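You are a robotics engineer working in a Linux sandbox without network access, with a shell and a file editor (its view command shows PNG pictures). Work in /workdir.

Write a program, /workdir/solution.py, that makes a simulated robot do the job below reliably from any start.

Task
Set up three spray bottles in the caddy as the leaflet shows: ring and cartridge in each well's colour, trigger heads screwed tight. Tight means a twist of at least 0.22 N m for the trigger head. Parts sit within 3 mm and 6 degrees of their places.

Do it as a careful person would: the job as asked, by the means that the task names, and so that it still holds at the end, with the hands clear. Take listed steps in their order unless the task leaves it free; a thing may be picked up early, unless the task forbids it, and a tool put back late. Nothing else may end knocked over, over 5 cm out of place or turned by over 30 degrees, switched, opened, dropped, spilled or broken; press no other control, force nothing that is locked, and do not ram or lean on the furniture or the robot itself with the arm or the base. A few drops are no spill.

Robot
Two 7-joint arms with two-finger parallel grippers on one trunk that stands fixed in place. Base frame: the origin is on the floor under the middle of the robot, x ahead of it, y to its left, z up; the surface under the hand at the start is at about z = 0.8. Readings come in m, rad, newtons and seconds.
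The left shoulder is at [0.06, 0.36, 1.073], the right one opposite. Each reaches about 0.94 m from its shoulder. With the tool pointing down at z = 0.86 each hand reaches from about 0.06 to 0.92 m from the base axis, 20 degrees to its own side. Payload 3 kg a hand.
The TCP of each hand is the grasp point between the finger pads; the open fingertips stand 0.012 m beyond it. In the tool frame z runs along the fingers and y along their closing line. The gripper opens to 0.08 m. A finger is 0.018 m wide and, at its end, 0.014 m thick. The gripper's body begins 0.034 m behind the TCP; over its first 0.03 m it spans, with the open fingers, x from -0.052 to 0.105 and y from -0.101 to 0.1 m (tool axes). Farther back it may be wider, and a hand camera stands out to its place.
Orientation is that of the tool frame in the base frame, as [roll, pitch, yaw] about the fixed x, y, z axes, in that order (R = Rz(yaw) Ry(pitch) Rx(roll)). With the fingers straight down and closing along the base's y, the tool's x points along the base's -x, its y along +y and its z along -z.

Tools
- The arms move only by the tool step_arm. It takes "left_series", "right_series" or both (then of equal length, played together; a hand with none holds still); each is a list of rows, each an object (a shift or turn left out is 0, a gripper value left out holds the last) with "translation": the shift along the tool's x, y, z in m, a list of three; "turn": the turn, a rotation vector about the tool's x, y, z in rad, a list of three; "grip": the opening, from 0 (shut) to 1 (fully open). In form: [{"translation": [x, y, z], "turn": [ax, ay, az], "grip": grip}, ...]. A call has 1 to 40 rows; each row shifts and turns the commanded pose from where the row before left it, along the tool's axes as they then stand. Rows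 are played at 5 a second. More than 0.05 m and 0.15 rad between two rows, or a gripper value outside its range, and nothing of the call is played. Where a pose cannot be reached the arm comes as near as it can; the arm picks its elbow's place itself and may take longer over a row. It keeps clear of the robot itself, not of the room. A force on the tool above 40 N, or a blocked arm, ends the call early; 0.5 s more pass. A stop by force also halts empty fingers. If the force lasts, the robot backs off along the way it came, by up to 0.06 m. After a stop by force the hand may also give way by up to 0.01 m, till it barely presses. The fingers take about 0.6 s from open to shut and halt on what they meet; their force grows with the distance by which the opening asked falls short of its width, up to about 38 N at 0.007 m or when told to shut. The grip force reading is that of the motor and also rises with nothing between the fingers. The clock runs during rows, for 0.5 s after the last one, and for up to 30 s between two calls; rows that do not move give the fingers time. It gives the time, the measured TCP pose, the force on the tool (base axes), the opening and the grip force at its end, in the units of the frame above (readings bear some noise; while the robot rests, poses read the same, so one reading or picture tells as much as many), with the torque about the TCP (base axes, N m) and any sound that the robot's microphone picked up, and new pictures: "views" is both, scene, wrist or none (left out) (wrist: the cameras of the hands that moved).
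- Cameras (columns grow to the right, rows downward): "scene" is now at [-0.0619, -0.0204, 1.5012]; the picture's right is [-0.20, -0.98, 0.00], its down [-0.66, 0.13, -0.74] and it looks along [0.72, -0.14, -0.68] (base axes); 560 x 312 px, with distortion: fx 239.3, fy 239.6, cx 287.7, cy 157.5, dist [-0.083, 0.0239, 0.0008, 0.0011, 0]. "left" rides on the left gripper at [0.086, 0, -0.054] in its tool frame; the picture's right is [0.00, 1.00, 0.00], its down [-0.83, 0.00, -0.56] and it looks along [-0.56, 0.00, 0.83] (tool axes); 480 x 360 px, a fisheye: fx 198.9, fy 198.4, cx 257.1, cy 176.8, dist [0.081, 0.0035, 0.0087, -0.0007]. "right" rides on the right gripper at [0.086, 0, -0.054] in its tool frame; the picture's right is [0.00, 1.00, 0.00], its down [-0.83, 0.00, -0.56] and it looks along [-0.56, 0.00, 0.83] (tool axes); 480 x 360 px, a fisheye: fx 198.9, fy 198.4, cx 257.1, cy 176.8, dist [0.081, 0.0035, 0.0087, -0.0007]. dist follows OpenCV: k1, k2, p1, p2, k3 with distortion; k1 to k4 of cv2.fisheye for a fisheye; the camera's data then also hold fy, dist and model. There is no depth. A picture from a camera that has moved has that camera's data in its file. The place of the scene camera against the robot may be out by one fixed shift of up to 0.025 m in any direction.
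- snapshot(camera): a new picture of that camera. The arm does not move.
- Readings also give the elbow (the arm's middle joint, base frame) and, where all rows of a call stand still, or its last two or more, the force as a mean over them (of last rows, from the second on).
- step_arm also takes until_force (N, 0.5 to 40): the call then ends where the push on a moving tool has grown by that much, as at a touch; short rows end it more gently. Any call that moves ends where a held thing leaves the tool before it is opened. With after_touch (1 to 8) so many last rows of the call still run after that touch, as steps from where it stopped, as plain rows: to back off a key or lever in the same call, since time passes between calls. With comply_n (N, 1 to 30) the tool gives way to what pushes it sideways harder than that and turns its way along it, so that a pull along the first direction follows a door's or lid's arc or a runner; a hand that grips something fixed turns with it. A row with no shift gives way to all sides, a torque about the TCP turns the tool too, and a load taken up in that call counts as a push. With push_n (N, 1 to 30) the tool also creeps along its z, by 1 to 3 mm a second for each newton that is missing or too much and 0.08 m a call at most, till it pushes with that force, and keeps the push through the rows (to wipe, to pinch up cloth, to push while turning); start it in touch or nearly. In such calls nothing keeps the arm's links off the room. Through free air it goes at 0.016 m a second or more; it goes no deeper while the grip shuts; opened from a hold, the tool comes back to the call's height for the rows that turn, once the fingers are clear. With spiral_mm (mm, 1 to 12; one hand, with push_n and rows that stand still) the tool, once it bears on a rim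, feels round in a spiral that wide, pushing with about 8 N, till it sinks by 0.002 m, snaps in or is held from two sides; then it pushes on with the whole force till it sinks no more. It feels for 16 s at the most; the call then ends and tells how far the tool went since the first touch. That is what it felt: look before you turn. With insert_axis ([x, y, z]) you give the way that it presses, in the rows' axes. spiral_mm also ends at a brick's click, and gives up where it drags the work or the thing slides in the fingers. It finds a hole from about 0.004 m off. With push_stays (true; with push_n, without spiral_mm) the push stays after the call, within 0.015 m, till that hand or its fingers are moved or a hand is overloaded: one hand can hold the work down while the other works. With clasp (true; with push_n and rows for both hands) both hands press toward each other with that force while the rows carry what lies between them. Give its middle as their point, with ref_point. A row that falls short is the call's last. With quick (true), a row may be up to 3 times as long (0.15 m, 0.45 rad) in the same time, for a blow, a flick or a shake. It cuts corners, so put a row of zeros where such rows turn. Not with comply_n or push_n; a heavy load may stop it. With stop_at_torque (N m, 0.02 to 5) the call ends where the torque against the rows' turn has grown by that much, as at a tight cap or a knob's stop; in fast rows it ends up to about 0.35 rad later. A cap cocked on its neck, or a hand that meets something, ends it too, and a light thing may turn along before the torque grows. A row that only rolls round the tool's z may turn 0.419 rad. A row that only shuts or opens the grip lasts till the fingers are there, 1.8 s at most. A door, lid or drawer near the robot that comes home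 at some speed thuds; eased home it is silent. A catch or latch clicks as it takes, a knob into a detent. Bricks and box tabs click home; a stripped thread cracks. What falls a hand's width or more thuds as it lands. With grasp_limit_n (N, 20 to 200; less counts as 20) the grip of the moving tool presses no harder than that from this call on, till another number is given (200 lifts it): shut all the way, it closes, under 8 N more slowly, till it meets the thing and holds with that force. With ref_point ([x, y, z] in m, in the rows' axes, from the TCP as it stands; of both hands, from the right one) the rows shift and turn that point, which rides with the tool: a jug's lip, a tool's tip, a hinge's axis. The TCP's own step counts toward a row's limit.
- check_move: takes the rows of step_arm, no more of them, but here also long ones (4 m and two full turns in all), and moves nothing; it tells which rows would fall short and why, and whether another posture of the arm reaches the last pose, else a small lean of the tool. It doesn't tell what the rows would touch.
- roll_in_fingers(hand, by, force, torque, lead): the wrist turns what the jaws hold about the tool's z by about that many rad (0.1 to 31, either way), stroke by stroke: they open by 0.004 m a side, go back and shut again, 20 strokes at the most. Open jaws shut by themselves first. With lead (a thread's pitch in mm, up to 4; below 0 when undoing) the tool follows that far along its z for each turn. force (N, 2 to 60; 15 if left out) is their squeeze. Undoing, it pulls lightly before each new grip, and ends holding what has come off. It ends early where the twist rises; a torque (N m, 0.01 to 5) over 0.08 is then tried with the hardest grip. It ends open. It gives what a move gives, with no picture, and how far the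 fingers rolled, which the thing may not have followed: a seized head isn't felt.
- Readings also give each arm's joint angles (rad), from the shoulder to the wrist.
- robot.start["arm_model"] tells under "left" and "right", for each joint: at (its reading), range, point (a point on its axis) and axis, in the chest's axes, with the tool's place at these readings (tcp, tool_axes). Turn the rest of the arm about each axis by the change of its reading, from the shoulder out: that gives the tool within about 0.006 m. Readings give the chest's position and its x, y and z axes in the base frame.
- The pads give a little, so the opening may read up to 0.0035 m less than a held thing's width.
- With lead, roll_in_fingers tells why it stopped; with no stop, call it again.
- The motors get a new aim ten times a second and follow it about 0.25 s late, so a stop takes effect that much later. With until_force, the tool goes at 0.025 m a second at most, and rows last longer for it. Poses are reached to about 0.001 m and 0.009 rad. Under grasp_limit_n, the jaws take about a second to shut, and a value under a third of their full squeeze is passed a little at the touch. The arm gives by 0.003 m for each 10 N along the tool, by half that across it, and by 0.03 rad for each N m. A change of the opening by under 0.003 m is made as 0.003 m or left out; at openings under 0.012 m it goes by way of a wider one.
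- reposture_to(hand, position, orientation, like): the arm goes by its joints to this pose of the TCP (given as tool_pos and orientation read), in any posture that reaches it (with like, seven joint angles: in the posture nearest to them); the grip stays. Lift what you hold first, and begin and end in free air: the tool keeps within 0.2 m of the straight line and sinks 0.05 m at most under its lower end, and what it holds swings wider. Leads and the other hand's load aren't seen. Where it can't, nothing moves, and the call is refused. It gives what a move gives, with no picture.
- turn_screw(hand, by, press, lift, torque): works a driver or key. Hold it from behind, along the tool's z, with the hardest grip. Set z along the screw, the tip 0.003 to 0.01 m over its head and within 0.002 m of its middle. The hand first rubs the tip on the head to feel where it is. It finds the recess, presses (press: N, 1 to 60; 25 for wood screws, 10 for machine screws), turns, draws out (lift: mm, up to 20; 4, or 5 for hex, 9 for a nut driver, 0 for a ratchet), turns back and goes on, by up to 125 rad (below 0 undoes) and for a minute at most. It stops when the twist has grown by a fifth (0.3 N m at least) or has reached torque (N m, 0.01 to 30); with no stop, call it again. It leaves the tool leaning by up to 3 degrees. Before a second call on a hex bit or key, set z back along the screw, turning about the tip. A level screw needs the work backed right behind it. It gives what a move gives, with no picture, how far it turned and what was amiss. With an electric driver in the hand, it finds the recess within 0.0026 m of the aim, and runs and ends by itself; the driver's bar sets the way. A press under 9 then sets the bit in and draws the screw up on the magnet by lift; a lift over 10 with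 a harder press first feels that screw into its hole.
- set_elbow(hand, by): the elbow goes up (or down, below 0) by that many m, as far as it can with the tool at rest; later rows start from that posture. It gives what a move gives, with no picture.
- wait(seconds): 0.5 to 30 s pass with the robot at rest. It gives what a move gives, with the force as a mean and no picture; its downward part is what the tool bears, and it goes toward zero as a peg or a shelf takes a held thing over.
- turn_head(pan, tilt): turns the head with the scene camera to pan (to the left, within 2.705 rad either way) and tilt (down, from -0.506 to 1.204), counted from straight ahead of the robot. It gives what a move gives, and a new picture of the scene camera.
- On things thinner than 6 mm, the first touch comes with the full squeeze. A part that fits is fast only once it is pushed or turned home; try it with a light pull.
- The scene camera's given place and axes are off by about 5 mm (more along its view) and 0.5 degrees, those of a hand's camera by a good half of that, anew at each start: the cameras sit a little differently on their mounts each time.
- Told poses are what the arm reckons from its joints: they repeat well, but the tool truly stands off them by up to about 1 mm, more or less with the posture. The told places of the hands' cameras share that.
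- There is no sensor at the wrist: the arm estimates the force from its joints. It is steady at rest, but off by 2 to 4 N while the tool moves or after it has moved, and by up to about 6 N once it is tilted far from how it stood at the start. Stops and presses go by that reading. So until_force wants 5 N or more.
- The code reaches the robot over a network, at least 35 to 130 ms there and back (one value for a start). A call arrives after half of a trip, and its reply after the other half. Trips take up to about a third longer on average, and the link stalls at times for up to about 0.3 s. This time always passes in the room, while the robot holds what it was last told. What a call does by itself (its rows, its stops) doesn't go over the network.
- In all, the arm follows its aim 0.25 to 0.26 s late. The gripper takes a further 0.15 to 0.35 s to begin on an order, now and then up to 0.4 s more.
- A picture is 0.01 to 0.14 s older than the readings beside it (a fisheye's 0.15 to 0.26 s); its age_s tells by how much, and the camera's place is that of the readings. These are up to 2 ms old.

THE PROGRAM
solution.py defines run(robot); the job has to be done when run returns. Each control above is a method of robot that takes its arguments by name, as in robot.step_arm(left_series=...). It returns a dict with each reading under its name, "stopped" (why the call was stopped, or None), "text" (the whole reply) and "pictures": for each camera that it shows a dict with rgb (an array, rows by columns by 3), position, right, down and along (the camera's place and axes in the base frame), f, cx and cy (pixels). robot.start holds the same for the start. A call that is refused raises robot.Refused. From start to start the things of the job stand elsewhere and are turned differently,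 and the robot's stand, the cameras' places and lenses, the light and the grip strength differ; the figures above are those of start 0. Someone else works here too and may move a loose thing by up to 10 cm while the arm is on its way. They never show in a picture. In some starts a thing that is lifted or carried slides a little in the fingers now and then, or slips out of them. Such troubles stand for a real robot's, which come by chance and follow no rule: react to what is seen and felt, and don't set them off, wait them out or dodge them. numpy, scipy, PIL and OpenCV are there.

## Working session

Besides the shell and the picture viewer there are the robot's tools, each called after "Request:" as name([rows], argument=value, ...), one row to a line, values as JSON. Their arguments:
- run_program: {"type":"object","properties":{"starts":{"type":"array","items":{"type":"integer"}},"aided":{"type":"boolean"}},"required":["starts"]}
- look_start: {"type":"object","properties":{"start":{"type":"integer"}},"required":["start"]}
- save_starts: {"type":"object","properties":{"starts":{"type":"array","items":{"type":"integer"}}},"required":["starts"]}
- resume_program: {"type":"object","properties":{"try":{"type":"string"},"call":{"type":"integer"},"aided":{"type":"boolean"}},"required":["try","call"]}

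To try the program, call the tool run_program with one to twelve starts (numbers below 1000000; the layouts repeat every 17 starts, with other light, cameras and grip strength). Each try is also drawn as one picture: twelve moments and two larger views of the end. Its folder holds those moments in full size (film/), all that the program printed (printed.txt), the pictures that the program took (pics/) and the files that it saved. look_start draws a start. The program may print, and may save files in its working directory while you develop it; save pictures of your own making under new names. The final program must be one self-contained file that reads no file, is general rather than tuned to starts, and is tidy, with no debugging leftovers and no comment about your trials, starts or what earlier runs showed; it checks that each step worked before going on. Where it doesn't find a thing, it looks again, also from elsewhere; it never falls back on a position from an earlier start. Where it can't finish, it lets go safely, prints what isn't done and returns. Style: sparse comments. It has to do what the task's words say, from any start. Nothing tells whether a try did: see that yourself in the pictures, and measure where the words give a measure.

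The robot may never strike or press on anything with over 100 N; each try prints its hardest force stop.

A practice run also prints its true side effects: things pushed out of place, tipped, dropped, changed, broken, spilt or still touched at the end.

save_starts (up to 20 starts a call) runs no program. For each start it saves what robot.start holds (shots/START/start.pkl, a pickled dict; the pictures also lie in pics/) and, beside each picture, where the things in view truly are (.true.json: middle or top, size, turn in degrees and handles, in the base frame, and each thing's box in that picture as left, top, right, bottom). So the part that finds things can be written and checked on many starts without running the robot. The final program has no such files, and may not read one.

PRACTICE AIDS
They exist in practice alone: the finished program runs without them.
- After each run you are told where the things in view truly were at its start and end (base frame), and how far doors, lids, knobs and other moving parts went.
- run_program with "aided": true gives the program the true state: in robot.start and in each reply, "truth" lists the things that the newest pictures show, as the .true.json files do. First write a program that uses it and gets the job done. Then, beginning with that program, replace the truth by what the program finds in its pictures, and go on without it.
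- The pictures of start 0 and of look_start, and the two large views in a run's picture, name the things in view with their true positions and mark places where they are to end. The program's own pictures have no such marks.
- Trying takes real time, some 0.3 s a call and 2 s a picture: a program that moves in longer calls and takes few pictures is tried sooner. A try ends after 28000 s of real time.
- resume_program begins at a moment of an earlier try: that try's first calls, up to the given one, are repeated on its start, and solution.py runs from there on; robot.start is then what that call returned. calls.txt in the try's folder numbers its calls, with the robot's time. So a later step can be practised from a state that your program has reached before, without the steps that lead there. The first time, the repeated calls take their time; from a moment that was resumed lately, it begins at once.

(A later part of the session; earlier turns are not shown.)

```bash
cd /workdir && cat src/f_rig.py src/g_scene.py src/h_eyes.py hook.py
```

```text
# ---------------------------------------------------------------- the robot

class Trouble(Exception):
    """A step did not go as planned."""


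def rows_between(begin, end, step, angle=0.12):
    way, spin = end[:3, 3] - begin[:3, 3], rotvec(begin[:3, :3].T @ end[:3, :3])
    n = int(max(np.linalg.norm(way) / step, np.linalg.norm(spin) / angle)) + 1
    axes = [begin[:3, :3] @ Rotation.from_rotvec(spin * k / n).as_matrix() for k in range(n)]
    return [{"translation": (way @ R / n).tolist(), "turn": (spin / n).tolist()} for R in axes]


def apart(a, b):
    """Distance and angle between two poses."""
    return np.linalg.norm(a[:3, 3] - b[:3, 3]), np.linalg.norm(rotvec(a[:3, :3].T @ b[:3, :3]))


def within(a, b, distance, angle):
    return bool(np.all(np.array(apart(a, b)) < (distance, angle)))


class Rig:
    """The robot's controls and its latest readings."""
    SPAN = 80 * MM

    def __init__(self, robot):
        self.robot, self.now = robot, robot.start
        self.arms = [Arm(side, robot.start) for side in ("right", "left")]
        self.seats = {arm: inv(self.tool(arm)) @ camera_pose(robot.start["pictures"][arm.side]) for arm in self.arms}

    def read(self, arm, name):
        return np.array(self.now[f"{arm.side}_{name}"])

    def tool(self, arm):
        return pose(self.read(arm, "tool_pos"), Rotation.from_euler("xyz", self.read(arm, "orientation")).as_matrix())

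    def joints(self, arm):
        return self.read(arm, "joint angles")

    def width(self, arm):
        return float(self.read(arm, "gripper_width"))

    def play(self, arm, rows, **options):
        """Plays the rows; tells why they were stopped, if they were."""
        for first in range(0, len(rows), 40):
            self.now = self.robot.step_arm(**{arm.side + "_series": rows[first:first + 40]}, **options)
            if self.now["stopped"]:
                return self.now["stopped"]
        return None

    def slide(self, arm, poses, steps=40 * MM, **options):
        """Moves the tool straight from pose to pose, in rows as long as the steps."""
        legs = zip([self.tool(arm), *poses], poses, np.broadcast_to(steps, len(poses)))
        return self.play(arm, [row for leg in legs for row in rows_between(*leg)], **options)

    def grip(self, arm, opening):
        if abs(self.width(arm) - opening) > 2 * MM:
            self.play(arm, [{"grip": float(opening / self.SPAN)}])

    def swing(self, arm, q, T=None, longest=1.8):
        """Goes straight through joint space to the posture, whose exact pose may be given."""
        begin = self.joints(arm)
        if abs(q - begin).max() < longest:
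            goal = arm.forward(q[None])[0][0] if T is None else T
            try:
                self.now = self.robot.reposture_to(
                    hand=arm.side, position=goal[:3, 3].tolist(), like=q.tolist(),
                    orientation=Rotation.from_matrix(goal[:3, :3]).as_euler("xyz").tolist())
            except self.robot.Refused as refusal:
                if abs(q - begin).max() < 0.3:
                    raise Trouble(f"the {arm.side} arm cannot move there ({refusal})") from None
            else:
                if self.now["stopped"]:
                    raise Trouble(f"the {arm.side} arm was stopped ({self.now['stopped']})")
                return
        self.swing(arm, (begin + q) / 2)
        self.swing(arm, q, T)

    def look(self, arm):
        self.now = self.robot.wait(seconds=0.5)
        picture = self.robot.snapshot(camera=arm.side)["pictures"][arm.side]
        return View(picture, self.tool(arm), self.width(arm), self.seats[arm], arm.mount)


# ---------------------------------------------------------------- what is where

NAMES = ["bottle"] * 3 + ["head"] * 3 + [f"{colour} {kind}" for kind in ("ring", "cartridge") for colour in COLOURS]
SEAT = {"bottle": 4 * MM, "ring": 86.4 * MM, "cartridge": 70.2 * MM, "head": 9 * MM}
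MOUTH = {"bottle": 37 * MM, "ring": 30 * MM, "cartridge": 32 * MM, "head": 105 * MM, "post": 110.5 * MM}
THREAD_TRAVEL, CARTRIDGE_DROP = 5 * MM, 14 * MM
LEAFLET_SIDE = [(-0.25, 0.25), (0.4, 1), (-1, 0.26)]


class Well:
    """A well of the caddy, its colour, and the parts that sit in it."""

    def __init__(self, caddy, place, colour):
        self.caddy, self.place, self.colour, self.parts = caddy, place, colour, {}

    def seat(self, kind):
        T = self.caddy.T @ pose(self.place * (MM, MM, 0) + SEAT["bottle"] * Z)
        if "bottle" in self.parts:
            T[:3, 3] = self.parts["bottle"].T[:3, 3]
        return T if kind == "bottle" else T @ shift(Z, SEAT[kind]) @ turn(Z, np.pi * (kind == "head"))

    @property
    def top(self):
        return list(self.parts.values())[-1] if self.parts else None

    def name(self, kind):
        return f"{self.colour} {kind}" if kind in ("ring", "cartridge") else kind


class Scene:
    def __init__(self, board, caddy):
        self.board, self.caddy = board, caddy
        self.fixed, self.loose, self.wells, self.zones = [caddy], [], [], [LEAFLET_SIDE]
        self.thread = 616 * DEG  # a head's turn from the first touch till it is tight

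    def seated(self):
        return [part for well in self.wells for part in well.parts.values()]

    def bodies(self, *but):
        return [body for body in self.fixed + self.seated() + self.loose if body not in but]

    def missing(self):
        names = list(NAMES)
        for body in self.seated() + self.loose:
            names.remove(body.name)
        return names

    def stage(self):
        """The kind of part whose turn it is, or None when all are in."""
        return next((kind for kind in PARTS if any(kind not in well.parts for well in self.wells)), None)

    def move_caddy(self, T):
        change = T @ inv(self.caddy.T)
        for body in [self.caddy] + self.seated():
            body.T = change @ body.T

    def world(self, *but):
        return World(self.board, self.bodies(*but), self.zones)

    def later(self, body):
        """The world as it will be when it is the body's turn."""
        if body.kind == self.stage():
            return self.world(body)
        stage = PARTS.index(body.kind)
        filled = [Body(well.name(kind), well.seat(kind)) for well in self.wells for kind in PARTS[:stage]]
        waiting = [other for other in self.loose if other is not body and PARTS.index(other.kind) >= stage]
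        return World(self.board, self.fixed + filled + waiting, self.zones)

    def post_poses(self):
        return [self.board.T @ pose(post * MM + 4 * MM * Z) for post in POSTS]

    def post_goal(self, arms, world):
        """The free posts in which a head can be stood and then taken from above."""
        taken = [body.T for body in self.loose if standing(body)]
        poses = spun([T for T in self.post_poses() if all(apart(T, other)[0] > 30 * MM for other in taken)], 24)
        holds = HOLDS["standing head"]
        cost = np.min([reach(arm, world, poses, holds, holds.cost, MOUTH["post"])[0].min(1) for arm in arms], 0)
        return Goal("post", poses, MOUTH["post"], cost, -25 * MM * self.board.T[:3, 0])

    def goal_for(self, arms, world, body):
        """Where the body has to go next. A lying head is stood in a post, to be taken from above."""
        if body.kind == "head" and not standing(body):
            return self.post_goal(arms, world)
        release = {"head": shift(Z, THREAD_TRAVEL) @ turn(Z, self.thread), "cartridge": shift(Z, CARTRIDGE_DROP)}
        poses = [well.seat(body.kind) @ release.get(body.kind, pose()) for well in self.wells
                 if well.name(body.kind) == body.name and body.kind not in well.parts]
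        beside = 50 * MM * self.board.T[:3, 0] * (body.kind == "head")  # to see the tube against the mat
        return Goal("well", spun(poses, SPINS[body.kind]), MOUTH[body.kind], beside=beside)

    def layby_for(self, arms, body, avoid=()):
        later = self.later(body)
        others = np.vstack([np.empty((0, 3)), *avoid])
        return layby(arms, self.board, self.world(body), later, body, self.goal_for(arms, later, body), others)

    def well_at(self, T):
        return min(self.wells, key=lambda well: np.linalg.norm((well.seat("bottle") - T)[:2, 3]))


# ---------------------------------------------------------------- getting about and looking

# Board frame: where the hands look from (x, y, height over the mat, yaw in degrees).
SURVEY = {"right": ((0.02, 0, 0.25, 180), (0, -0.22, 0.25, 90), (-0.05, 0, 0.25, 0), (-0.03, -0.3, 0.25, 0),
                    (0, -0.27, 0.25, -90)),
          "left": ((-0.07, 0.36, 0.3, 90), (0.02, 0.3, 0.3, 180), (-0.12, 0.42, 0.3, 0), (-0.08, 0.08, 0.25, -20),
                   (-0.02, 0.2, 0.27, -90))}
SEATED = np.array([2 * MM, 2 * MM, 0.1 * MM, 0.05 * DEG, 0.05 * DEG, 0.1 * DEG])


class Scout:
    """Moves the hands clear of what is known, and keeps the scene up to date."""

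    def __init__(self, robot):
        self.rig = Rig(robot)
        self.arms = self.rig.arms
        self.scene, self.askew = None, itertools.cycle((0, 0, -35, 35))
        self.plan = self.grip = None  # the plan under way, and the pose of its part in the tool frame

    def held(self):
        return [] if self.grip is None else [self.plan.body]

    def load(self, arm):
        if self.grip is not None and arm is self.plan.arm:
            return carry(self.grip, self.plan.body.shape.skin[::4])
        return None

    def go(self, arm, T, q):
        begin, stops = self.rig.joints(arm), [q]
        if self.scene:
            stops = route(arm, self.scene.world(), begin, q, self.rig.width(arm), self.load(arm))
        if not stops:
            raise Trouble(f"there is no clear way for the {arm.side} arm")
        for via in stops[:-1]:
            self.rig.swing(arm, via)
        self.rig.swing(arm, q, T)

    def park(self, arm):
        T = pose((0.3, np.sign(arm.shoulder[1]) * 0.45, 1.25)) @ DOWN
        if not within(self.rig.tool(arm), T, 20 * MM, 0.2):
            self.go(arm, T, arm.solve(T[None])[0][0])

    def travel(self, arm, T, near):
        """Takes the tool to the pose, in a posture near the given one, with the other arm out of the way."""
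        for other in self.arms:
            if other is not arm:
                self.park(other)
        self.go(arm, T, arm.inverse(T[None], near[None], 15, 0)[0][0])

    def view_from(self, arms, place, yaw):
        """Looks down from the place, higher or leaning where it has to. Gives a list of one view or none."""
        for higher, tilt, arm in itertools.product((0, 0.07), (0, 12, 24, 36), arms):
            sideways = unit(np.cross(place - arm.shoulder, Z))
            T = pose(place + higher * Z) @ turn(sideways, tilt * DEG) @ turn(Z, yaw) @ DOWN
            q, strain = arm.solve(T[None])
            if not np.isfinite(strain[0]) or arm.spare_reach(T[None])[0] < 10 * MM:
                continue
            if self.scene:
                world = self.scene.world()
                if min(world.gaps(T[None], Rig.SPAN)[0], world.arm_gaps(arm, q)[0]) < 15 * MM:
                    continue
            self.travel(arm, T, q[0])
            return [self.rig.look(arm)]
        return []

    def views_around(self, point):
        arms = sorted(self.arms, key=lambda arm: abs(arm.shoulder[1] - point[1]))
        return [view for yaw in np.array((-90, 0, 90, 180)) * DEG for view in self.view_from(
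            arms, np.r_[point[:2] - 0.04 * np.array([np.cos(yaw), np.sin(yaw)]), MAT + 0.21], yaw)]

    def views_all_over(self):
        board, askew = self.scene.board.T, next(self.askew)
        arms = sorted(self.arms, key=lambda arm: self.rig.tool(arm)[0, 3], reverse=True)
        return [view for arm in arms for *place, yaw in SURVEY[arm.side] for view in self.view_from(
            [arm], carry(board, np.array(place)), heading(board[:3, 0]) + (yaw + askew) * DEG)]

    def find_caddy(self):
        for arm in self.arms:
            self.rig.slide(arm, [shift(Z, max(1.18 - self.rig.tool(arm)[2, 3], 0)) @ self.rig.tool(arm)])
        for y in (-0.18, 0.05, -0.35):
            caddy, views = Body("caddy", pose((0.6, y, MAT))), self.view_from(self.arms, np.array([0.58, y, 1.22]), 0)
            if views and locate(caddy, views, yaws=range(-90, 90, 4), anew=True):
                return caddy
        raise Trouble("the caddy is not to be seen")

    def survey(self):
        """Finds the caddy, the board, the leaflet and the parts, and corrects the cameras' mounts."""
        caddy = self.find_caddy()
        board = Body("board", pose(caddy.T[:3, 3] + 35 * MM * X))
        scene = self.scene = Scene(board, caddy)
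        views = self.views_all_over()
        pads = [pad_view(own) for arm in self.arms if (own := [view for view in views if view.mount is arm.mount])]
        fit([caddy, board], views, FLAT, pad_views=pads)
        if not (locate(caddy, views) and locate(board, views, [caddy], range(-8, 9, 2))):
            raise Trouble("the caddy and its board are not seen well enough")
        fit([caddy, board], views, FLAT, FINE, pad_views=pads)
        for view in views:
            view.mask()
        colours = read_labels(caddy, nearest_views(caddy, views))
        if not colours:
            raise Trouble("the labels of the wells cannot be read")
        scene.wells = [Well(caddy, place, colour) for place, colour in zip(WELLS, colours)]
        leaflet = locate_leaflet(board, [view for view in views if view.mount is self.arms[1].mount])
        if leaflet.score > 0.45:
            scene.fixed, scene.zones = [caddy, leaflet], []
        self.find_parts(views)

    def find_parts(self, views, around=None):
        """Searches the views for the missing parts, and takes a closer look at doubtful places."""
        def sift(near):
            found, guesses = search(scene.missing(), views, [scene.board] + scene.bodies(), scene.board, near)
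            scene.loose += found
            return guesses

        scene, visited = self.scene, []
        if scene.missing():
            for guess in sift(around):
                if (len(visited) < (4 if around is None else 0) and guess.name in scene.missing()
                        and all(np.linalg.norm(guess.centre - point) > 0.1 for point in visited)):
                    visited.append(guess.centre)
                    views = views + self.views_around(guess.centre)
                    sift(guess.centre)

    def review(self, around=None):
        """Looks again around a point, or all over, and brings the scene up to date."""
        scene = self.scene
        views = self.views_all_over() if around is None else self.views_around(around)

        def in_sight(body, reach):
            return nearest_views(body, views) and (around is None or np.linalg.norm((body.centre - around)[:2]) < reach)

        caddy, board = scene.caddy.at(scene.caddy.T), scene.board.at(scene.board.T)
        if in_sight(caddy, 0.25):
            if not locate(caddy, views, scene.bodies(scene.caddy)):
                raise Trouble("the caddy is not to be seen")
            scene.move_caddy(caddy.T)
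        if locate(board, views, scene.bodies(), ()):
            scene.board.T = board.T
        for body in [body for body in scene.loose if in_sight(body, 0.17)]:
            settle(body, views, [scene.board] + scene.bodies(body))
            if body.score < body.shape.enough:
                scene.loose.remove(body)
        for well in scene.wells:
            if in_sight(Body("bottle", well.seat("bottle")), 0.17):
                self.check_well(well, views)
        if "head" in scene.missing():
            scene.loose += self.heads_in_posts(views)[:scene.missing().count("head")]
        self.find_parts(views, around)

    def follow_caddy(self, arm):
        """Finds the caddy again with the hand that holds a part, from straight above where it is."""
        caddy, views = self.scene.caddy.at(self.scene.caddy.T), []
        for _ in range(3):
            views.append(self.rig.look(arm))
            if locate(caddy, views, self.scene.bodies(self.scene.caddy)):
                self.scene.move_caddy(caddy.T)
                return
            self.rig.slide(arm, [shift(Z, 45 * MM) @ self.rig.tool(arm)])

    def heads_in_posts(self, views):
        scene, found = self.scene, []
        for post in scene.post_poses():
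            if all(apart(post, body.T)[0] > 30 * MM for body in scene.loose if standing(body)):
                guesses = [Body("head", T) for T in spun([post], 36)]
                near = nearest_views(guesses[0], views)
                head = max(guesses, key=lambda guess: support(guess, near, [scene.board]))
                settle(head, views, [scene.board] + scene.bodies())
                found += [head] * (head.score > head.shape.enough)
        return found

    def sighted(self, body, views, slack, whole=None):
        """A copy of the body, which may be part of a whole, fitted to the views from where it was."""
        others = [other for other in [self.scene.board] + self.scene.bodies() if other not in (body, whole)]
        others += [held.at(views[0].tool @ self.grip) for held in self.held()]
        seen = body.at(body.T)
        fit([seen], views, slack, COARSE, others)
        seen.score = support(seen, views, others)
        return seen

    def track(self, body, views, slack=FLAT):
        """The body's corrected pose, or None if the views do not show it."""
        seen = self.sighted(body, views, slack)
        return seen.T if seen.score > body.shape.enough else None

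    def sits(self, body, views):
        """Whether the views show the part on its seat."""
        def tones(view, tone, *profile):
            uv = view.project(carry(body.T, MM * lathe(*profile)))[:, None]
            return sample(view.tones[..., :4], uv)[:, 0, CHANNEL[tone]] * sample(view.valid, uv)[:, 0]

        if body.kind == "ring":
            return any(np.median(tones(view, body.name.split()[0], (19.5, 10))) > 0.2 for view in views)
        if body.kind == "cartridge":  # a dark hole in a light flange
            return any(tones(view, "white", (0, 47), (1.5, 47), (3, 47)).min()
                       < 0.55 * np.percentile(tones(view, "white", (9.5, 48.8)), 20) for view in views)
        T = self.track(body, views, SEATED if body.kind == "bottle" else FLAT) if views else None
        return T is not None and apart(T, body.T)[0] < 3 * MM

    def check_well(self, well, views):
        """Takes the well's top part off the record if it is not there, and puts a missing one on it that is."""
        if well.top and not self.sits(well.top, nearest_views(well.top, views)):
            del well.parts[well.top.kind]
        kind = next((kind for kind in PARTS[:3] if kind not in well.parts), None)
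        if kind and well.name(kind) in self.scene.missing():
            body = Body(well.name(kind), well.seat(kind))
            if self.sits(body, nearest_views(body, views)):
                well.parts[kind] = body


# ======== dev hooks
import os, pickle, time, traceback
np.set_printoptions(suppress=True, linewidth=200, precision=1)
LOG = open("log.txt", "w"); SHOTS = []; STATES = []; CALLS = [0]; JOB = [None]; T0 = time.process_time()
def log(*a): print(f"[{CALLS[0]} {JOB[0].rig.now['clock']:.0f}s c{time.process_time()-T0:.0f}]", *a, file=LOG, flush=True)
class Spy:
    def __init__(s, r): s.r, s.start, s.Refused, s.last = r, r.start, r.Refused, None
    def __getattr__(s, k):
        def f(**a):
            CALLS[0] += 1
            try: s.last = getattr(s.r, k)(**a)
            except s.Refused as e: log("  refused", k, str(e)[:100]); raise
            extra = [l[:110] for l in s.last["text"].split("\n") if "sound" in l or "heard" in l]
            if "spiral_mm" in a: log("  spiral", s.last["text"][:300].replace("\n", " "))
            if s.last["stopped"] or extra: log("  stop:", k, (s.last["stopped"] or "")[:90].replace("the force on the tool changed by as much as was asked", "F"), *extra)
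            return s.last
        return f
def rel(p): return np.round((p[:3] - JOB[0].scene.board.T[:3, 3]) * 1000).astype(int)
def truth_err(b):
    tr = JOB[0].rig.robot.last.get("truth") or []
    key = {"caddy": "bottle caddy", "board": "bottle caddy board", "bottle": "square bottle", "head": "trigger head"}.get(b.name)
    if b.name == "post": return ""
    tr = [t for t in tr if (t["name"] == key if key else t["name"].startswith(b.name.split()[0]) and t["name"].endswith(b.kind))]
    if not tr: return ""
    t = min(tr, key=lambda t: np.linalg.norm(b.centre - t["centre"]))
    d = (b.centre - t["centre"]) * 1000
    return f"err{d[:2] if b.name == 'board' else d} tilt {lean(b.T)/DEG:.0f}/{t['tilt']} yaw {t['yaw']}"
def diff(a, b):
    return f"{(a[:3, 3] - b[:3, 3]) * 1000} {rotvec(a[:3, :3] @ b[:3, :3].T) / DEG}"
def hook(cls, name):
    def deco(f):
        old = getattr(cls, name); setattr(cls, name, lambda self, *a, **k: f(old, self, *a, **k))
    return deco
def dump(job):
    sc = job.scene; B = lambda b: (b.name, b.T.copy(), b.moves)
    return dict(call=CALLS[0], board=B(sc.board), fixed=[B(b) for b in sc.fixed], loose=[B(b) for b in sc.loose], zones=sc.zones, thread=sc.thread,
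                wells=[(w.place, w.colour, [B(b) for b in w.parts.values()]) for w in sc.wells], mounts=[a.mount.copy() for a in job.arms], seats=[job.rig.seats[a] for a in job.arms])
def undump(d):
    def B(x):
        b = Body(x[0], x[1]); b.moves = x[2]; return b
    fixed = [B(x) for x in d["fixed"]]; sc = Scene(B(d["board"]), fixed[0]); sc.fixed, sc.zones, sc.thread = fixed, d["zones"], d["thread"]
    sc.loose = [B(x) for x in d["loose"]]
    for place, colour, parts in d["wells"]:
        w = Well(sc.caddy, place, colour); w.parts = {b.kind: b for b in map(B, parts)}; sc.wells.append(w)
    return sc
@hook(Rig, "look")
def _(old, self, arm):
    v = old(self, arm); r = self.robot.last; p = dict(r["pictures"][arm.side]); job = JOB[0]
    p["rgb"] = cv2.imencode(".png", np.asarray(p["rgb"]))[1]
    SHOTS.append(dict(picture=p, tool=v.tool, width=self.width(arm), hand=arm.side, seat=self.seats[arm], call=CALLS[0], truth=r.get("truth"), scene=job.scene and dump(job),
                      held=job.held() and (job.plan.body.name, job.grip.copy())))
    return v
@hook(Job, "choose")
def _(old, self):
    STATES.append(dump(self)); pickle.dump((STATES, SHOTS), open("dev.pkl", "wb"))
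    p = old(self); T, P = p.pick @ p.hold, p.place @ p.shut
    log(f"PLAN {p.body.name} {rel(p.body.centre)} -> {p.goal.kind} {rel(p.place[:, 3])} {p.arm.side} cost {p.cost:.0f} rough {p.rough} w{p.width*1000:.0f} o{p.opening*1000:.0f} z{p.hold[2,3]*1000:.0f} tilt {180-lean(T)/DEG:.0f}/{180-lean(P)/DEG:.0f}")
    return p
@hook(Scout, "find_parts")
def _(old, self, *a):
    old(self, *a); sc = self.scene
    log("FOUND", *[f"{b.name[0]}{b.kind[0].upper()}{rel(b.centre)[:2]}t{lean(b.T)/DEG:.0f}:{b.score:.2f}" for b in sc.loose], "missing", sc.missing(), "fixed", len(sc.fixed))
@hook(Scout, "sighted")
def _(old, self, body, views, *a):
    s = old(self, body, views, *a)
    log(f"  track {body.name} #{len(SHOTS)-1} s{s.score:.2f}", f"d{(s.centre - body.centre)[:2]*1000} {rotvec(s.T[:3,:3]@body.T[:3,:3].T)[2]/DEG:.1f}", truth_err(s))
    return s
PATIENCE = 4
@hook(Job, "check_grip")
def _(old, self, view):
    g = self.grip; old(self, view); b = self.plan.body.at(view.tool @ self.grip)
    log(f"  grip #{len(SHOTS)-1} w{self.rig.width(self.plan.arm)*1000:.1f} s{support(b,[view]):.2f}", diff(self.grip, g), truth_err(b))
@hook(Job, "sight_tube")
def _(old, self, view):
    g = self.grip; old(self, view); log(f"  tube s{support(Body('tube', view.tool @ self.grip),[view]):.2f}", diff(self.grip, g))
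@hook(Job, "screw")
def _(old, self, arm, well):
    h = lambda: wrap(heading((inv(well.seat("head")) @ self.rig.tool(arm) @ self.grip)[:3, 0])) / DEG
    log(f"  SCREW from {h():.1f} z{self.rig.tool(arm)[2,3]:.4f} j7 {self.rig.joints(arm)[6]:.2f}"); r = old(self, arm, well); log(f"  SCREWED to {h():.1f}"); return r
@hook(Job, "enter")
def _(old, self, plan, T, off):
    b = plan.body.at(self.rig.tool(plan.arm) @ self.grip); e = truth_err(b); r = old(self, plan, T, off)
    log(f"  enter {r} left {(self.rig.tool(plan.arm) - T)[2, 3] * 1000:.1f} w{self.rig.width(plan.arm)*1000:.1f}", e); return r
@hook(Rig, "slide")
def _(old, self, arm, poses, *a, **k):
    r = old(self, arm, poses, *a, **k)
    if r or apart(self.tool(arm), poses[-1])[0] > 1.5 * MM: log("  slide off", diff(self.tool(arm), poses[-1]), self.read(arm, "wrist_force"))
    return r
@hook(Job, "twist")
def _(old, self, arm, *a, **k):
    r = old(self, arm, *a, **k); log(f"  twist {r[0]/DEG:.0f} z{self.rig.tool(arm)[2,3]:.4f} tq {self.rig.read(arm,'torque')[2]:.2f} w{self.rig.width(arm)*1000:.1f}"); return r
@hook(Job, "tighten")
def _(old, self, arm):
    c = CALLS[0]; r = old(self, arm); log(f"  tighten {r} steps {CALLS[0]-c} tq {self.rig.read(arm,'torque')[2]:.2f}"); return r
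_init = Trouble.__init__
def _t(self, *a): _init(self, *a); log("TROUBLE", *a)
Trouble.__init__ = _t
def run(robot):
    spy = Spy(robot)
    if "arm_model" not in robot.start:
        import glob
        name, call = open("/workdir/resume.txt").read().split(); start = pickle.load(open(f"/workdir/runs/{name}/start.pkl", "rb"))
        spy.start = start; job = JOB[0] = Job(spy); job.rig.now = robot.start; CALLS[0] = int(call)
        d = [d for d in pickle.load(open(f"/workdir/runs/{name}/dev.pkl", "rb"))[0] if d["call"] == int(call)][0]
        job.scene = undump(d)
        for arm, m, k in zip(job.arms, d["mounts"], d["seats"]): arm.mount[:] = m; job.rig.seats[arm] = k
    else:
        start = {k: v for k, v in robot.start.items() if k != "pictures"}; start["pictures"] = {h: {k: v for k, v in p.items() if k != "rgb"} for h, p in robot.start["pictures"].items()}; job = JOB[0] = Job(spy)
    pickle.dump(start, open("start.pkl", "wb"))
    try: job.run(); log("END")
    except Exception: log(traceback.format_exc()); print(traceback.format_exc()[-600:])
    finally: pickle.dump((STATES, SHOTS), open("dev.pkl", "wb"))
```

```bash
cd /workdir && cat src/d_arm.py src/e_plan.py
```

```text
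# ---------------------------------------------------------------- arms and room

class Arm:
    HOME = np.array([0, 0, 0, 1.9, 0, 1.25, -0.78])
    STIFF = np.array([1, 0.3, 2, 0.3, 0.4, 0.3, 0.1])

    def __init__(self, side, start):
        model = start["arm_model"][side]
        chest = pose(start["chest position"], np.transpose(start["chest axes"]))
        self.side, self.mount = side, np.zeros(6)
        self.zero, (self.low, self.high) = np.array(model["at"]), np.transpose(model["range"])
        self.low[3] = max(self.low[3], 0.5)  # short of the straight elbow
        self.points = carry(chest, np.array(model["point"]))
        self.axes = unit(np.array(model["axis"]) @ chest[:3, :3].T)
        self.tool = chest @ pose(model["tcp"], Rotation.from_matrix(np.transpose(model["tool_axes"])).as_matrix())
        self.shoulder = self.points[1]

    def forward(self, q):
        """Tool poses, joint axes and joint places for rows of joint angles."""
        T = np.tile(np.eye(4), (len(q), 1, 1))
        R, axes, points = T[:, :3, :3], [], []
        for axis, point, angle in zip(self.axes, self.points, (q - self.zero).T[..., None, None]):
            axes.append(R @ axis)
            points.append(R @ point + T[:, :3, 3])
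            K = np.cross(np.eye(3), axis)
            R[:] = R @ (np.eye(3) + np.sin(angle) * K + (1 - np.cos(angle)) * (K @ K))
            T[:, :3, 3] = points[-1] - R @ point
        return T @ self.tool, np.stack(axes, 1), np.stack(points, 1)

    def inverse(self, T, q, rounds=30, pull=0.2):
        """Joint angles near q for the poses, and how far they fall short."""
        for left in range(rounds, 0, -1):
            now, axes, points = self.forward(q)
            error = np.c_[(T - now)[:, :3, 3], 0.2 * rotvec(T[:, :3, :3] @ now[:, :3, :3].swapaxes(1, 2))]
            Jt = np.concatenate([np.cross(axes, now[:, None, :3, 3] - points), 0.2 * axes], 2)
            J = Jt.swapaxes(1, 2)
            ease = np.maximum(self.low + 0.4 - q, 0) - np.maximum(q - self.high + 0.4, 0)
            drift = (pull * (left > 6) * (self.STIFF * (self.HOME - q) + 4 * ease))[..., None]
            step = (drift + Jt @ np.linalg.solve(J @ Jt + 2e-4 * np.eye(6), error[..., None] - J @ drift))[..., 0]
            step /= np.maximum(1, abs(step).max(1, keepdims=True) / 0.5)
            q = np.clip(q + step, self.low + 0.06, self.high - 0.06)
        return q, np.linalg.norm(error, axis=1)

    def spare_reach(self, T):
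        """How much farther the wrist could get from the shoulder with the tool at each pose."""
        local = carry(inv(T), self.shoulder[None])[:, 0]
        return 0.717 - np.hypot(np.hypot(local[:, 0], local[:, 1]) - 0.088, local[:, 2] + 0.21)

    def strain(self, q):
        room = np.minimum(q - self.low, self.high - q)
        return np.sum(self.STIFF * (q - self.HOME) ** 2 + 30 * np.maximum(0.4 - room, 0) ** 2, -1)

    def solve(self, T):
        """The easiest posture for each pose, and its strain (infinite if out of reach)."""
        goals, q = np.repeat(T, 3, 0), np.tile(self.HOME, (3 * len(T), 1))
        q[:, 0] = heading(goals[:, :3, 3] - self.shoulder)
        q[:, 4] = np.tile((0, 1.6, -1.6), len(T))
        roll = heading((inv(self.forward(q)[0]) @ goals)[:, :3, 0])
        q[:, 6] += wrap(roll)
        q, error = self.inverse(goals, q)
        strain = np.where(error < 0.5 * MM, self.strain(q), np.inf).reshape(-1, 3)
        return q.reshape(-1, 3, 7)[np.arange(len(T)), strain.argmin(1)], strain.min(1)


def box_gaps(points, boxes, corners=itertools.repeat(0.0)):
    """Signed distance from each point to the nearest of the boxes, whose upright edges may be rounded."""
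    gaps = np.full(points.shape[:-1], np.inf, points.dtype)
    for box, radius in zip(boxes.astype(points.dtype), corners):
        x, y, z = (np.maximum(low - points[..., k], points[..., k] - high) for k, (low, high) in enumerate(box))
        gaps = np.minimum(gaps, beyond(beyond(x + radius, y + radius) - radius, z))
    return gaps


def beyond(a, b):
    return np.sqrt(np.maximum(a, 0) ** 2 + np.maximum(b, 0) ** 2) + np.minimum(np.maximum(a, b), 0)


# Tool frame: palm, flange, plug, camera, boom, wrist, wrist knob. A finger counts y from its pad.
HAND = MM * np.array([[(-20, 20), (-104, 104), (-104, -35)], [(-32, 32), (-32, 32), (-105, -85)],
                      [(-54, 0), (-16, 16), (-82, -47)], [(72, 113), (-18, 18), (-85, -47)],
                      [(20, 100), (-14, 14), (-102, -70)], [(-45, 45), (-45, 45), (-215, -105)],
                      [(0, 80), (0, 80), (-158, -112)]])
HAND_CORNERS = [radius * MM for radius in (6, 32, 4, 2, 2, 45, 28)]
FINGER = MM * np.array([[(-9, 9), (0, 14.5), (-7.5, 12)], [(-10, 10), (0, 20), (-14, -7.5)],
                        [(-11, 11), (3, 26), (-35, -14)]])
# Board frame: what the hands may come close to, and the walls, shelf and stored things that they keep off.
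FLOORS = np.array([[(-0.2, 1), (-1, 2), (-1, COUNTER - MAT)], [(-0.16, 0.16), (-0.39, 0.39), (-1, 0)]])
KEEP_OFF = MM * np.array([
    [(-999, 999), (-999, -620), (-99, 999)], [(440, 999), (-999, 999), (-99, 999)], [(250, 999), (-999, 999), (590, 999)],
    [(226, 999), (-999, 999), (-99, 24)], [(210, 999), (0, 280), (-99, 52)], [(205, 999), (-430, -340), (-99, 72)],
    [(245, 999), (300, 999), (-99, 150)], [(290, 999), (140, 290), (-99, 300)], [(335, 999), (-999, 999), (-99, 300)],
    [(140, 999), (500, 999), (-99, 150)]])
FAR = 25 * MM


def hand_gaps(points, T, opening, sweep=0.0, far=14 * MM):
    """The least distance of the hand at each pose from the points; sweep adds its way in along z."""
    hand, finger = HAND.copy(), FINGER.copy()
    hand[:, 2, 0] -= sweep
    finger[:, 2, 0] -= sweep
    half, gaps = np.broadcast_to(opening, len(T)) / 2, np.full(len(T), far)
    for first in range(0, len(T), 24):
        rows = np.arange(first, min(first + 24, len(T)))
        middles = T[rows, :3, 3] - 0.08 * T[rows, :3, 2]
        near = points[((points > middles.min(0) - 0.16) & (points < middles.max(0) + 0.16)).all(1)]
        back = inv(T[rows]).astype(np.float32)
        x, y, z = (back[:, :3, :3] @ near.T.astype(np.float32) + back[:, :3, 3:]).swapaxes(0, 1)
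        pad = abs(y) - half[rows, None].astype(np.float32)
        by_hand = (z < far - 35 * MM) & (abs(y) < 104 * MM + far) & (abs(x - 30 * MM) < 84 * MM + far)
        by_finger = (z < far + 12 * MM) & (abs(x) < 11 * MM + far) & (abs(pad - 13 * MM) < 13 * MM + far)
        for close, across, boxes, corners in ((by_hand, y, hand, HAND_CORNERS), (by_finger, pad, finger, (0, 0, 0))):
            counts = close.sum(1)
            if counts.any():
                found = box_gaps(np.array([x[close], across[close], z[close]]).T, boxes, corners)
                hit = rows[counts > 0]
                gaps[hit] = np.minimum(gaps[hit], np.minimum.reduceat(found, (counts.cumsum() - counts)[counts > 0]))
    return gaps


class World:
    """What stands in the way: the given bodies and the room around the board."""

    def __init__(self, board, bodies, zones=()):
        self.back, self.zones = inv(board.T), np.array([*KEEP_OFF, *zones])
        self.points = np.vstack([body.skin for body in (board, *bodies)])
        self.tree = cKDTree(self.points)

    def room_gaps(self, T, opening):
        """Distances of the hand from the floors and from the zones."""
        hand, finger = (np.vstack([block(*box) for box in boxes]) for boxes in (HAND, FINGER))
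        finger = finger + np.broadcast_to(opening, len(T))[:, None, None] * Y / 2
        corners = np.hstack([np.tile(hand, (len(T), 1, 1)), finger, finger * (1, -1, 1)])
        corners = carry(self.back @ T, corners).astype(np.float32)
        floors = box_gaps(corners, FLOORS)
        floors[:, :len(hand)] -= 3 * MM
        return floors.min(1), box_gaps(corners, self.zones).min(1)

    def point_gaps(self, points, radius=0.0):
        """For each row of points, the least distance of balls around them from anything."""
        room = box_gaps(carry(self.back, points), np.vstack([FLOORS, self.zones]))
        things = self.tree.query(points, distance_upper_bound=radius + FAR)[0]
        return np.minimum(np.minimum(room, things).min(-1) - radius, FAR)

    def arm_gaps(self, arm, q):
        T, _, joints = arm.forward(q)
        forearm = [joints[:, 3] + share * (joints[:, 5] - joints[:, 3]) for share in (0, 0.4, 0.7, 1)]
        return self.point_gaps(np.stack(forearm + [T[:, :3, 3] - 0.21 * T[:, :3, 2]], 1), 62 * MM)

    def gaps(self, T, opening, load=None):
        """The least distance of the hand, and of the points that it carries, from anything."""
        gaps = np.min([*self.room_gaps(T, opening), hand_gaps(self.points, T, opening, far=FAR)], 0)
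        return gaps if load is None else np.minimum(gaps, self.point_gaps(carry(T, load)))


# ---------------------------------------------------------------- ways to hold a part

HOVER = 70 * MM
SPINS = {"bottle": 4, "ring": 24, "cartridge": 24, "head": 1}


class Holds:
    """Tool poses in a part's frame, before and after the jaws have centred the part.

    The hand comes to an exact hold along its own z, to a rough one from straight above.
    """

    def __init__(self, T, shut, width, opening, cost, rough):
        self.T, self.shut, self.width, self.opening, self.cost, self.rough = T, shut, width, opening, cost, rough


def exact_holds(name, rows):
    """From rows of spin, height, tilt, flip, how far the TCP stays back, width, opening and cost."""
    spin, height, tilt, flip, back, width, opening, cost = np.transpose(rows)
    T = turn(Z, spin * DEG) @ shift(Z, height * MM) @ turn(Y, tilt * DEG + np.pi) @ turn(Z, flip * np.pi)
    T = T @ shift(-Z, back * MM)
    fits = hand_gaps(SHAPES[name].skin, T, opening * MM, HOVER) > 1.4 * MM
    return Holds(T[fits], T[fits], width[fits] * MM, opening[fits] * MM, cost[fits], False)


def ring_height(tilt):
    return 2 + 12 * np.cos(tilt * DEG) + 9 * abs(np.sin(tilt * DEG))


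HOLDS = {
    "bottle": exact_holds("bottle", [
        (0, height, tilt, 0, 0, 49, 66, abs(tilt) / 25 + cost) for tilt in range(-135, 136, 15)
        for height, cost in ((85.5, 2), (82.5, 0), (77, -0.2), (62, 0), (40, 0), (18, 1))]),
    "ring": exact_holds("red ring", [
        (0, ring_height(tilt) + more, tilt, 0, 0, 44, 58, abs(tilt) / 15 + more)
        for tilt in range(-45, 46, 15) for more in (0, 2.5)]),
    "cartridge": exact_holds("red cartridge", [
        (0, 47.5, tilt, 0, back, 28, 42, abs(tilt) / 25 + back / 2) for tilt in range(-90, 91, 15) for back in (0, 6)]
        + [(0, 25, tilt, 0, 0, 20.5, 38, 4) for tilt in range(-135, 136, 15)]),
    # The camera rides on the shroud's side, from where it sees the tube's end and the post.
    "head": exact_holds("head", [
        (spin, 102.5, tilt, 0, back, 36, 45, abs(spin % 180 - 90) / 12 + abs(tilt - 75) / 5 + back / 2)
        for spin in (60, 75, 90, 105, 120, 240, 255, 270, 285, 300) for tilt in range(65, 86, 5) for back in (0, 4)]),
    "lying head": exact_holds("head", [
        (spin, 102.5, tilt, flip, back, 36, 45, abs(spin % 180 - 90) / 12 + abs(tilt - 100) / 20 + back / 2)
        for spin in (60, 75, 90, 105, 120, 240, 255, 270, 285, 300) for tilt in range(45, 150, 10)
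        for flip in (0, 1) for back in (0, 5)]),
    "standing head": exact_holds("head", [(0, 149, 0, flip, 0, 21, 44, 6 - 6 * flip) for flip in (0, 1)]),
}
# Where else a part can be pinched: pose off its axis, range of heights, width, depth of the pads, spins.
PINCHES = {
    "bottle": [(pose(), (15, 84), 49, 9, 4), (pose(), (100, 110), 27.6, 9, 360)],
    "ring": [(pose(), (5, 5), 44, 13, 360), (shift(Y, 18.2 * MM), (6, 6), 7.4, 12, 360)],
    "cartridge": [(pose(), (47.5, 47.5), 28, 8, 360), (pose(), (10, 34), 20.5, 8, 360)],
    "head": [(pose(), (10, 84), 4, 6, 360), (pose(), (103, 105), 36, 8, 360),
             (shift(X, 12.5 * MM) @ turn(X, np.pi / 2), (124.3, 124.3), 59, 12, 2)],
}


def pinched(pinch, genes):
    """Rough holds at a pinch, from rows of numbers between 0 and 1."""
    offset, (low, high), width, depth, spins = pinch
    spin, height, tilt, flip, roll, aside, back, play = genes.T
    roll, play = (roll - 0.5) * 60 * DEG, 6 + 10 * play
    aside = (2 * aside - 1) ** 3 * (80 - width - play) / 2
    back = back * (depth - width / 2 * abs(np.sin(roll)))
    T = turn(Z, np.floor(spin * spins) * 2 * np.pi / spins) @ shift(Z, (low + (high - low) * height) * MM)
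    T = T @ offset @ turn(Y, 2 * np.pi * tilt) @ turn(Z, np.round(flip) * np.pi)
    cost = abs(roll) / (8 * DEG) + abs(aside) / 5 + back / 6 + (high - low) * (1 - height) / 50
    return Holds(T @ turn(X, roll) @ shift(Y, aside * MM) @ shift(-Z, back * MM), T @ shift(-Z, back * MM),
                 np.full(len(T), width * MM), (width + play + 2 * abs(aside)) * MM, cost, True)


def rough_holds(arms, world, body):
    """Searches for holds that keep clear of everything around the body."""
    def merit(holds):
        T = body.T @ holds.T
        floors, zones = world.room_gaps(T, holds.opening)
        spare = np.max([arm.spare_reach(T) for arm in arms], 0)
        gaps = np.min([touchy(floors), zones, spare, -0.1 * T[:, 2, 2] - 0.04], 0)
        live = np.flatnonzero(gaps > -25 * MM)
        gaps[live] = np.minimum(gaps[live], touchy(hand_gaps(skin, T[live], holds.opening[live], far=4 * MM)))
        live = np.flatnonzero(gaps > -25 * MM)
        gaps[live] = np.minimum(gaps[live], hand_gaps(world.points, T[live], holds.opening[live]))
        return np.where(gaps > -25 * MM, -tight(gaps, -np.inf) - holds.cost, 1e5 * gaps)

    def touchy(gaps):
        return np.interp(gaps, MM * np.array([-99, 1.5, 4]), MM * np.array([-300, 1.5, 14]))

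    random, skin, found = np.random.default_rng(0), body.skin, []
    for pinch, flip in itertools.product(PINCHES[body.kind], (0.0, 1.0)):
        genes = random.random((1200, 8))
        for spread in (0.12, 0.07, 0.04, 0.02, 0):
            genes[:, 3] = flip
            best = genes[np.argsort(-merit(pinched(pinch, genes)))[:12]]
            genes = np.vstack([best] + [best + spread * random.normal(size=best.shape) * (0.3, 1, 0.3, 0, 2, 2, 2, 2)
                                        for _ in range(10)])
            genes[:, 4:], genes[:, 1] = np.clip(genes[:, 4:], 0, 1), np.clip(genes[:, 1], 0, 1)
        holds = pinched(pinch, best)
        fits = hand_gaps(skin, body.T @ holds.T, holds.opening) > 0.8 * MM
        found.append([column[fits] for column in (holds.T, holds.shut, holds.width, holds.opening, holds.cost)])
    return Holds(*(np.concatenate(column) for column in zip(*found)), True)


def standing(body):
    return body.kind == "head" and lean(body.T) < 30 * DEG


def holds_for(body, goal):
    if body.kind == "head" and goal.kind != "post":
        return HOLDS["standing head" if standing(body) else "lying head"]
    return HOLDS[body.kind]


# ---------------------------------------------------------------- planning

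def spun(poses, count):
    return (np.array(poses)[:, None] @ turn(Z, np.arange(count) * 2 * np.pi / count)).reshape(-1, 4, 4)


def alike_poses(body):
    """The poses that look the same as the body's; round parts start with their y axis level."""
    T = body.T
    if SPINS[body.kind] > 4 and lean(T) > 3 * DEG:
        T = T @ turn(Z, heading(T[2, :3]))
    return spun([T], SPINS[body.kind])


def tight(gaps, least):
    """The cost of small gaps; infinite below the least."""
    return np.where(gaps > least, (np.maximum(13 * MM - gaps, 0) / (4 * MM)) ** 2, np.inf)


def reach(arm, world, poses, holds, base, rise=0.0, most=120):
    """Costs and postures for the part in each pose (rows) with each hold (columns).

    With a rise, the part is in the hand and comes down from that far above.
    """
    cost = np.array(np.broadcast_to(base, (len(poses), len(holds.T))), float)
    postures = np.zeros(cost.shape + (7,))
    p, h = np.nonzero(np.isfinite(cost))
    T, total = poses[p] @ (holds.shut if rise else holds.T)[h], cost[p, h]

    def keep(chosen):
        nonlocal p, h, T, total
        p, h, T, total = p[chosen], h[chosen], T[chosen], total[chosen]
        return len(p)

    def best(count):
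        order = np.argsort(total + 3 * np.random.default_rng(0).random(len(p)))
        return keep(order[np.isfinite(total[order])][:count])

    cost[:] = np.inf
    total += np.where(T[:, 2, 2] < 0.2, tight(arm.spare_reach(T), 0), np.inf)
    if not best(30 * most):
        return cost, postures
    floors, zones = world.room_gaps(T, holds.opening[h])
    total += np.where(floors > 1 * MM, tight(zones, 1 * MM), np.inf)
    if not best(8 * most):
        return cost, postures
    gaps = hand_gaps(world.points, T, holds.opening[h], 0 if holds.rough else HOVER)
    for share in (0.3, 0.6, 1) if rise else ():
        tilted = np.flatnonzero((gaps > 1 * MM) & (T[:, 2, 2] > -0.999))
        above = shift(Z, share * rise) @ T[tilted]
        gaps[tilted] = np.minimum(gaps[tilted], hand_gaps(world.points, above, holds.width[h[tilted]]))
    total += tight(gaps, -1 * MM if holds.rough else 2.5 * MM)
    if not best(most):
        return cost, postures
    q, strain = arm.solve(T)
    for end in [shift(Z, HOVER) @ T if holds.rough else T @ shift(-Z, HOVER)] + [shift(Z, rise) @ T] * bool(rise):
        strain[arm.inverse(end, q, 6)[1] > 1 * MM] = np.inf
    cost[p, h], postures[p, h] = total + strain + tight(world.arm_gaps(arm, q), 0), q
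    return cost, postures


class Goal:
    """Poses at which a part may be put, and their costs. It enters the place at `mouth` above them.

    Before that, the hand looks from `rise` above them and from `beside` them.
    """

    def __init__(self, kind, poses, mouth, cost=0.0, beside=(0, 0, 0)):
        self.kind, self.poses, self.cost = kind, np.array(poses), np.zeros(len(poses)) + cost
        self.mouth, self.rise = mouth, mouth + 28 * MM
        self.hover = pose(beside + self.rise * Z)


class Plan:
    def __init__(self, body, cost, arm, holds, h, pick, q_pick, goal, g, q_place):
        self.body, self.cost, self.arm, self.pick, self.q_pick, self.rough = body, cost, arm, pick, q_pick, holds.rough
        self.goal, self.place, self.q_place = goal, goal.poses[g], q_place
        self.hold, self.shut, self.width, self.opening = holds.T[h], holds.shut[h], holds.width[h], holds.opening[h]


def cheapest(plans):
    return min(filter(None, plans), key=lambda plan: plan.cost, default=None)


def plan_move(arms, world, body, goal, holds=None):
    """The best way for one arm to take the body straight to the goal, or None."""
    if not goal or not len(goal.poses):
        return None
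    holds, plans = holds or holds_for(body, goal), []
    poses = body.T[None] if holds.rough else alike_poses(body)
    tools = poses[:, None] @ holds.T
    base = holds.cost + sum(15 * (np.linalg.norm(tools - failed, axis=(2, 3)) < 0.5) for failed in body.failed)
    for arm in arms if len(holds.T) else ():
        pick, q_pick = reach(arm, world, poses, holds, base)
        place, q_place = reach(arm, world, goal.poses, holds, pick.min(0) + goal.cost[:, None], goal.rise)
        g, h = np.unravel_index(place.argmin(), place.shape)
        p = pick[:, h].argmin()
        if np.isfinite(place[g, h]):
            plans.append(Plan(body, place[g, h], arm, holds, h, poses[p], q_pick[p, h], goal, g, q_place[g, h]))
    return cheapest(plans)


def onward(arms, world, body, stops, goal):
    """The cost of taking the body from each of the stops on to the goal."""
    holds, count, costs = holds_for(body.at(stops[0]), goal), SPINS[body.kind], []
    for arm in arms:
        place = reach(arm, world, goal.poses, holds, holds.cost + goal.cost[:, None], goal.rise)[0].min(0)
        pick = reach(arm, world, spun(stops, count), holds, place, most=300)[0]
        costs.append(pick.reshape(len(stops), -1).min(1))
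    return np.min(costs, 0)


def free_spots(board, points, count):
    """Places on the mat with the most room around them."""
    spots = carry(board.T, block(np.arange(-0.11, 0.1, 0.02), np.arange(-0.33, 0.34, 0.02), [0]))
    room = np.minimum(cKDTree(points[:, :2]).query(spots[:, :2])[0], 0.11)
    merit = room - 0.05 * np.linalg.norm(spots[:, :2] - board.T[:2, 3] + (0.1, 0), axis=1)
    chosen = []
    for _ in range(count):
        chosen.append(spots[merit.argmax()] * (1, 1, 0))
        merit[np.linalg.norm(spots[:, :2] - chosen[-1][:2], axis=1) < 0.05] = -np.inf
    return chosen


def layby(arms, board, world, later, body, goal, avoid):
    """A goal of places on the mat from which the body can go on to the given goal in the later world."""
    attitudes = [] if body.kind == "head" else resting(body.name, 0, MAT, (0, 30, 60) if body.kind == "bottle" else [0])
    if body.kind in LYING and lean(body.T) > 60 * DEG:
        lying = resting(body.name, LYING[body.kind], MAT, range(0, 360, 20))
        attitudes += [T for T in lying if body.kind != "head" or T[2, 1] * body.T[2, 1] >= 0]
    taken = np.vstack([world.points, later.points, avoid])
    stops = np.array([pose(spot) @ T for spot in free_spots(board, taken, 8) for T in attitudes])
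    skins = carry(stops, body.shape.skin[::3])
    room = cKDTree(taken).query(skins, distance_upper_bound=FAR)[0].min(1)
    inside = (abs(carry(inv(board.T), skins)[..., :2]) < (0.152, 0.385)).mean((1, 2)) > 0.97
    stops, room = stops[(room > 14 * MM) & inside], room[(room > 14 * MM) & inside]
    if not len(stops):
        return None
    cost = np.minimum(onward(arms, later, body, stops, goal), 60) + 3 * (lean(stops) > 0.1) + tight(room / 2, 0)
    return Goal("mat", spun(stops, SPINS[body.kind]), 10 * MM, np.repeat(cost, SPINS[body.kind]))


def way_out(arm, world, T, opening, load=None):
    """Poses through which the hand gets from T into the open, and the least gap on the way."""
    around = [(r * np.cos(a), r * np.sin(a), 55 * MM) for r in (6 * MM, 14 * MM, 35 * MM) for a in np.arange(8) * np.pi / 4]
    firsts = np.array([-HOVER * T[:3, 2], HOVER * Z] + around)
    steps = np.hstack([firsts[:, None] * np.linspace(0, 1, 7)[1:, None], firsts[:, None] + np.outer((1, 2, 3, 4), 0.02 * Z)])
    poses = shift(steps.reshape(-1, 3), 1) @ T
    gaps = np.minimum(world.gaps(poses, opening, load), arm.spare_reach(poses) + 5 * MM).reshape(steps.shape[:2])
    ends = 5 + np.where(gaps[:, 5:].max(1) > 18 * MM, (gaps[:, 5:] > 18 * MM).argmax(1), gaps[:, 5:].argmax(1))
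    gaps = np.where(np.arange(gaps.shape[1]) <= ends[:, None], np.minimum(gaps, 8 * MM), 8 * MM)
    merit = gaps.min(1) + gaps.mean(1)
    merit[:2] += (0.5 * MM, 1 * MM) if load is not None else (1.5 * MM, 0.5 * MM)
    best = merit.argmax()
    return [pose(steps[best, k]) @ T for k in sorted({5, ends[best]})], gaps[best].min()


def route(arm, world, begin, end, opening, load):
    """Postures through which the arm gets from one posture to another, raised as far as needed."""
    ends, best = arm.forward(np.array([begin, end]))[0], (-np.inf, None)
    for level, back in ((0, 0), (1.0, 0), (1.07, 0), (1.14, 0), (1.22, 0), (1.14, 0.12), (1.25, 0.15)):
        raised = ends.copy()
        raised[:, 2, 3] = np.maximum(raised[:, 2, 3], level)
        raised[:, 0, 3] -= back
        vias = arm.inverse(raised, np.array([begin, end]), 10, 0)[0]
        stops = [begin, *vias[np.linalg.norm(raised - ends, axis=(1, 2)) > 10 * MM], end]
        q = np.vstack([np.linspace(a, b, int(abs(b - a).max() / 0.04) + 2) for a, b in zip(stops, stops[1:])])
        T = arm.forward(q)[0]
        gaps = np.minimum(world.gaps(T, opening, load), world.arm_gaps(arm, q) + 10 * MM)
        if load is not None:
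            gaps = np.minimum(gaps, carry(world.back @ T, load.mean(0)[None])[:, 0, 0] - FLOORS[0, 0, 0])
        wanted = np.minimum(*(gaps[k] + 0.15 * np.linalg.norm(T[:, :3, 3] - T[k, :3, 3], axis=1) for k in (0, -1)))
        spare = np.min(gaps - np.minimum(wanted - 0.2 * abs(wanted), 22 * MM))
        if spare >= 0:
            return stops[1:]
        best = max(best, (spare, stops[1:]), key=lambda pair: pair[0])
    return best[1] if best[0] > -12 * MM else None
```

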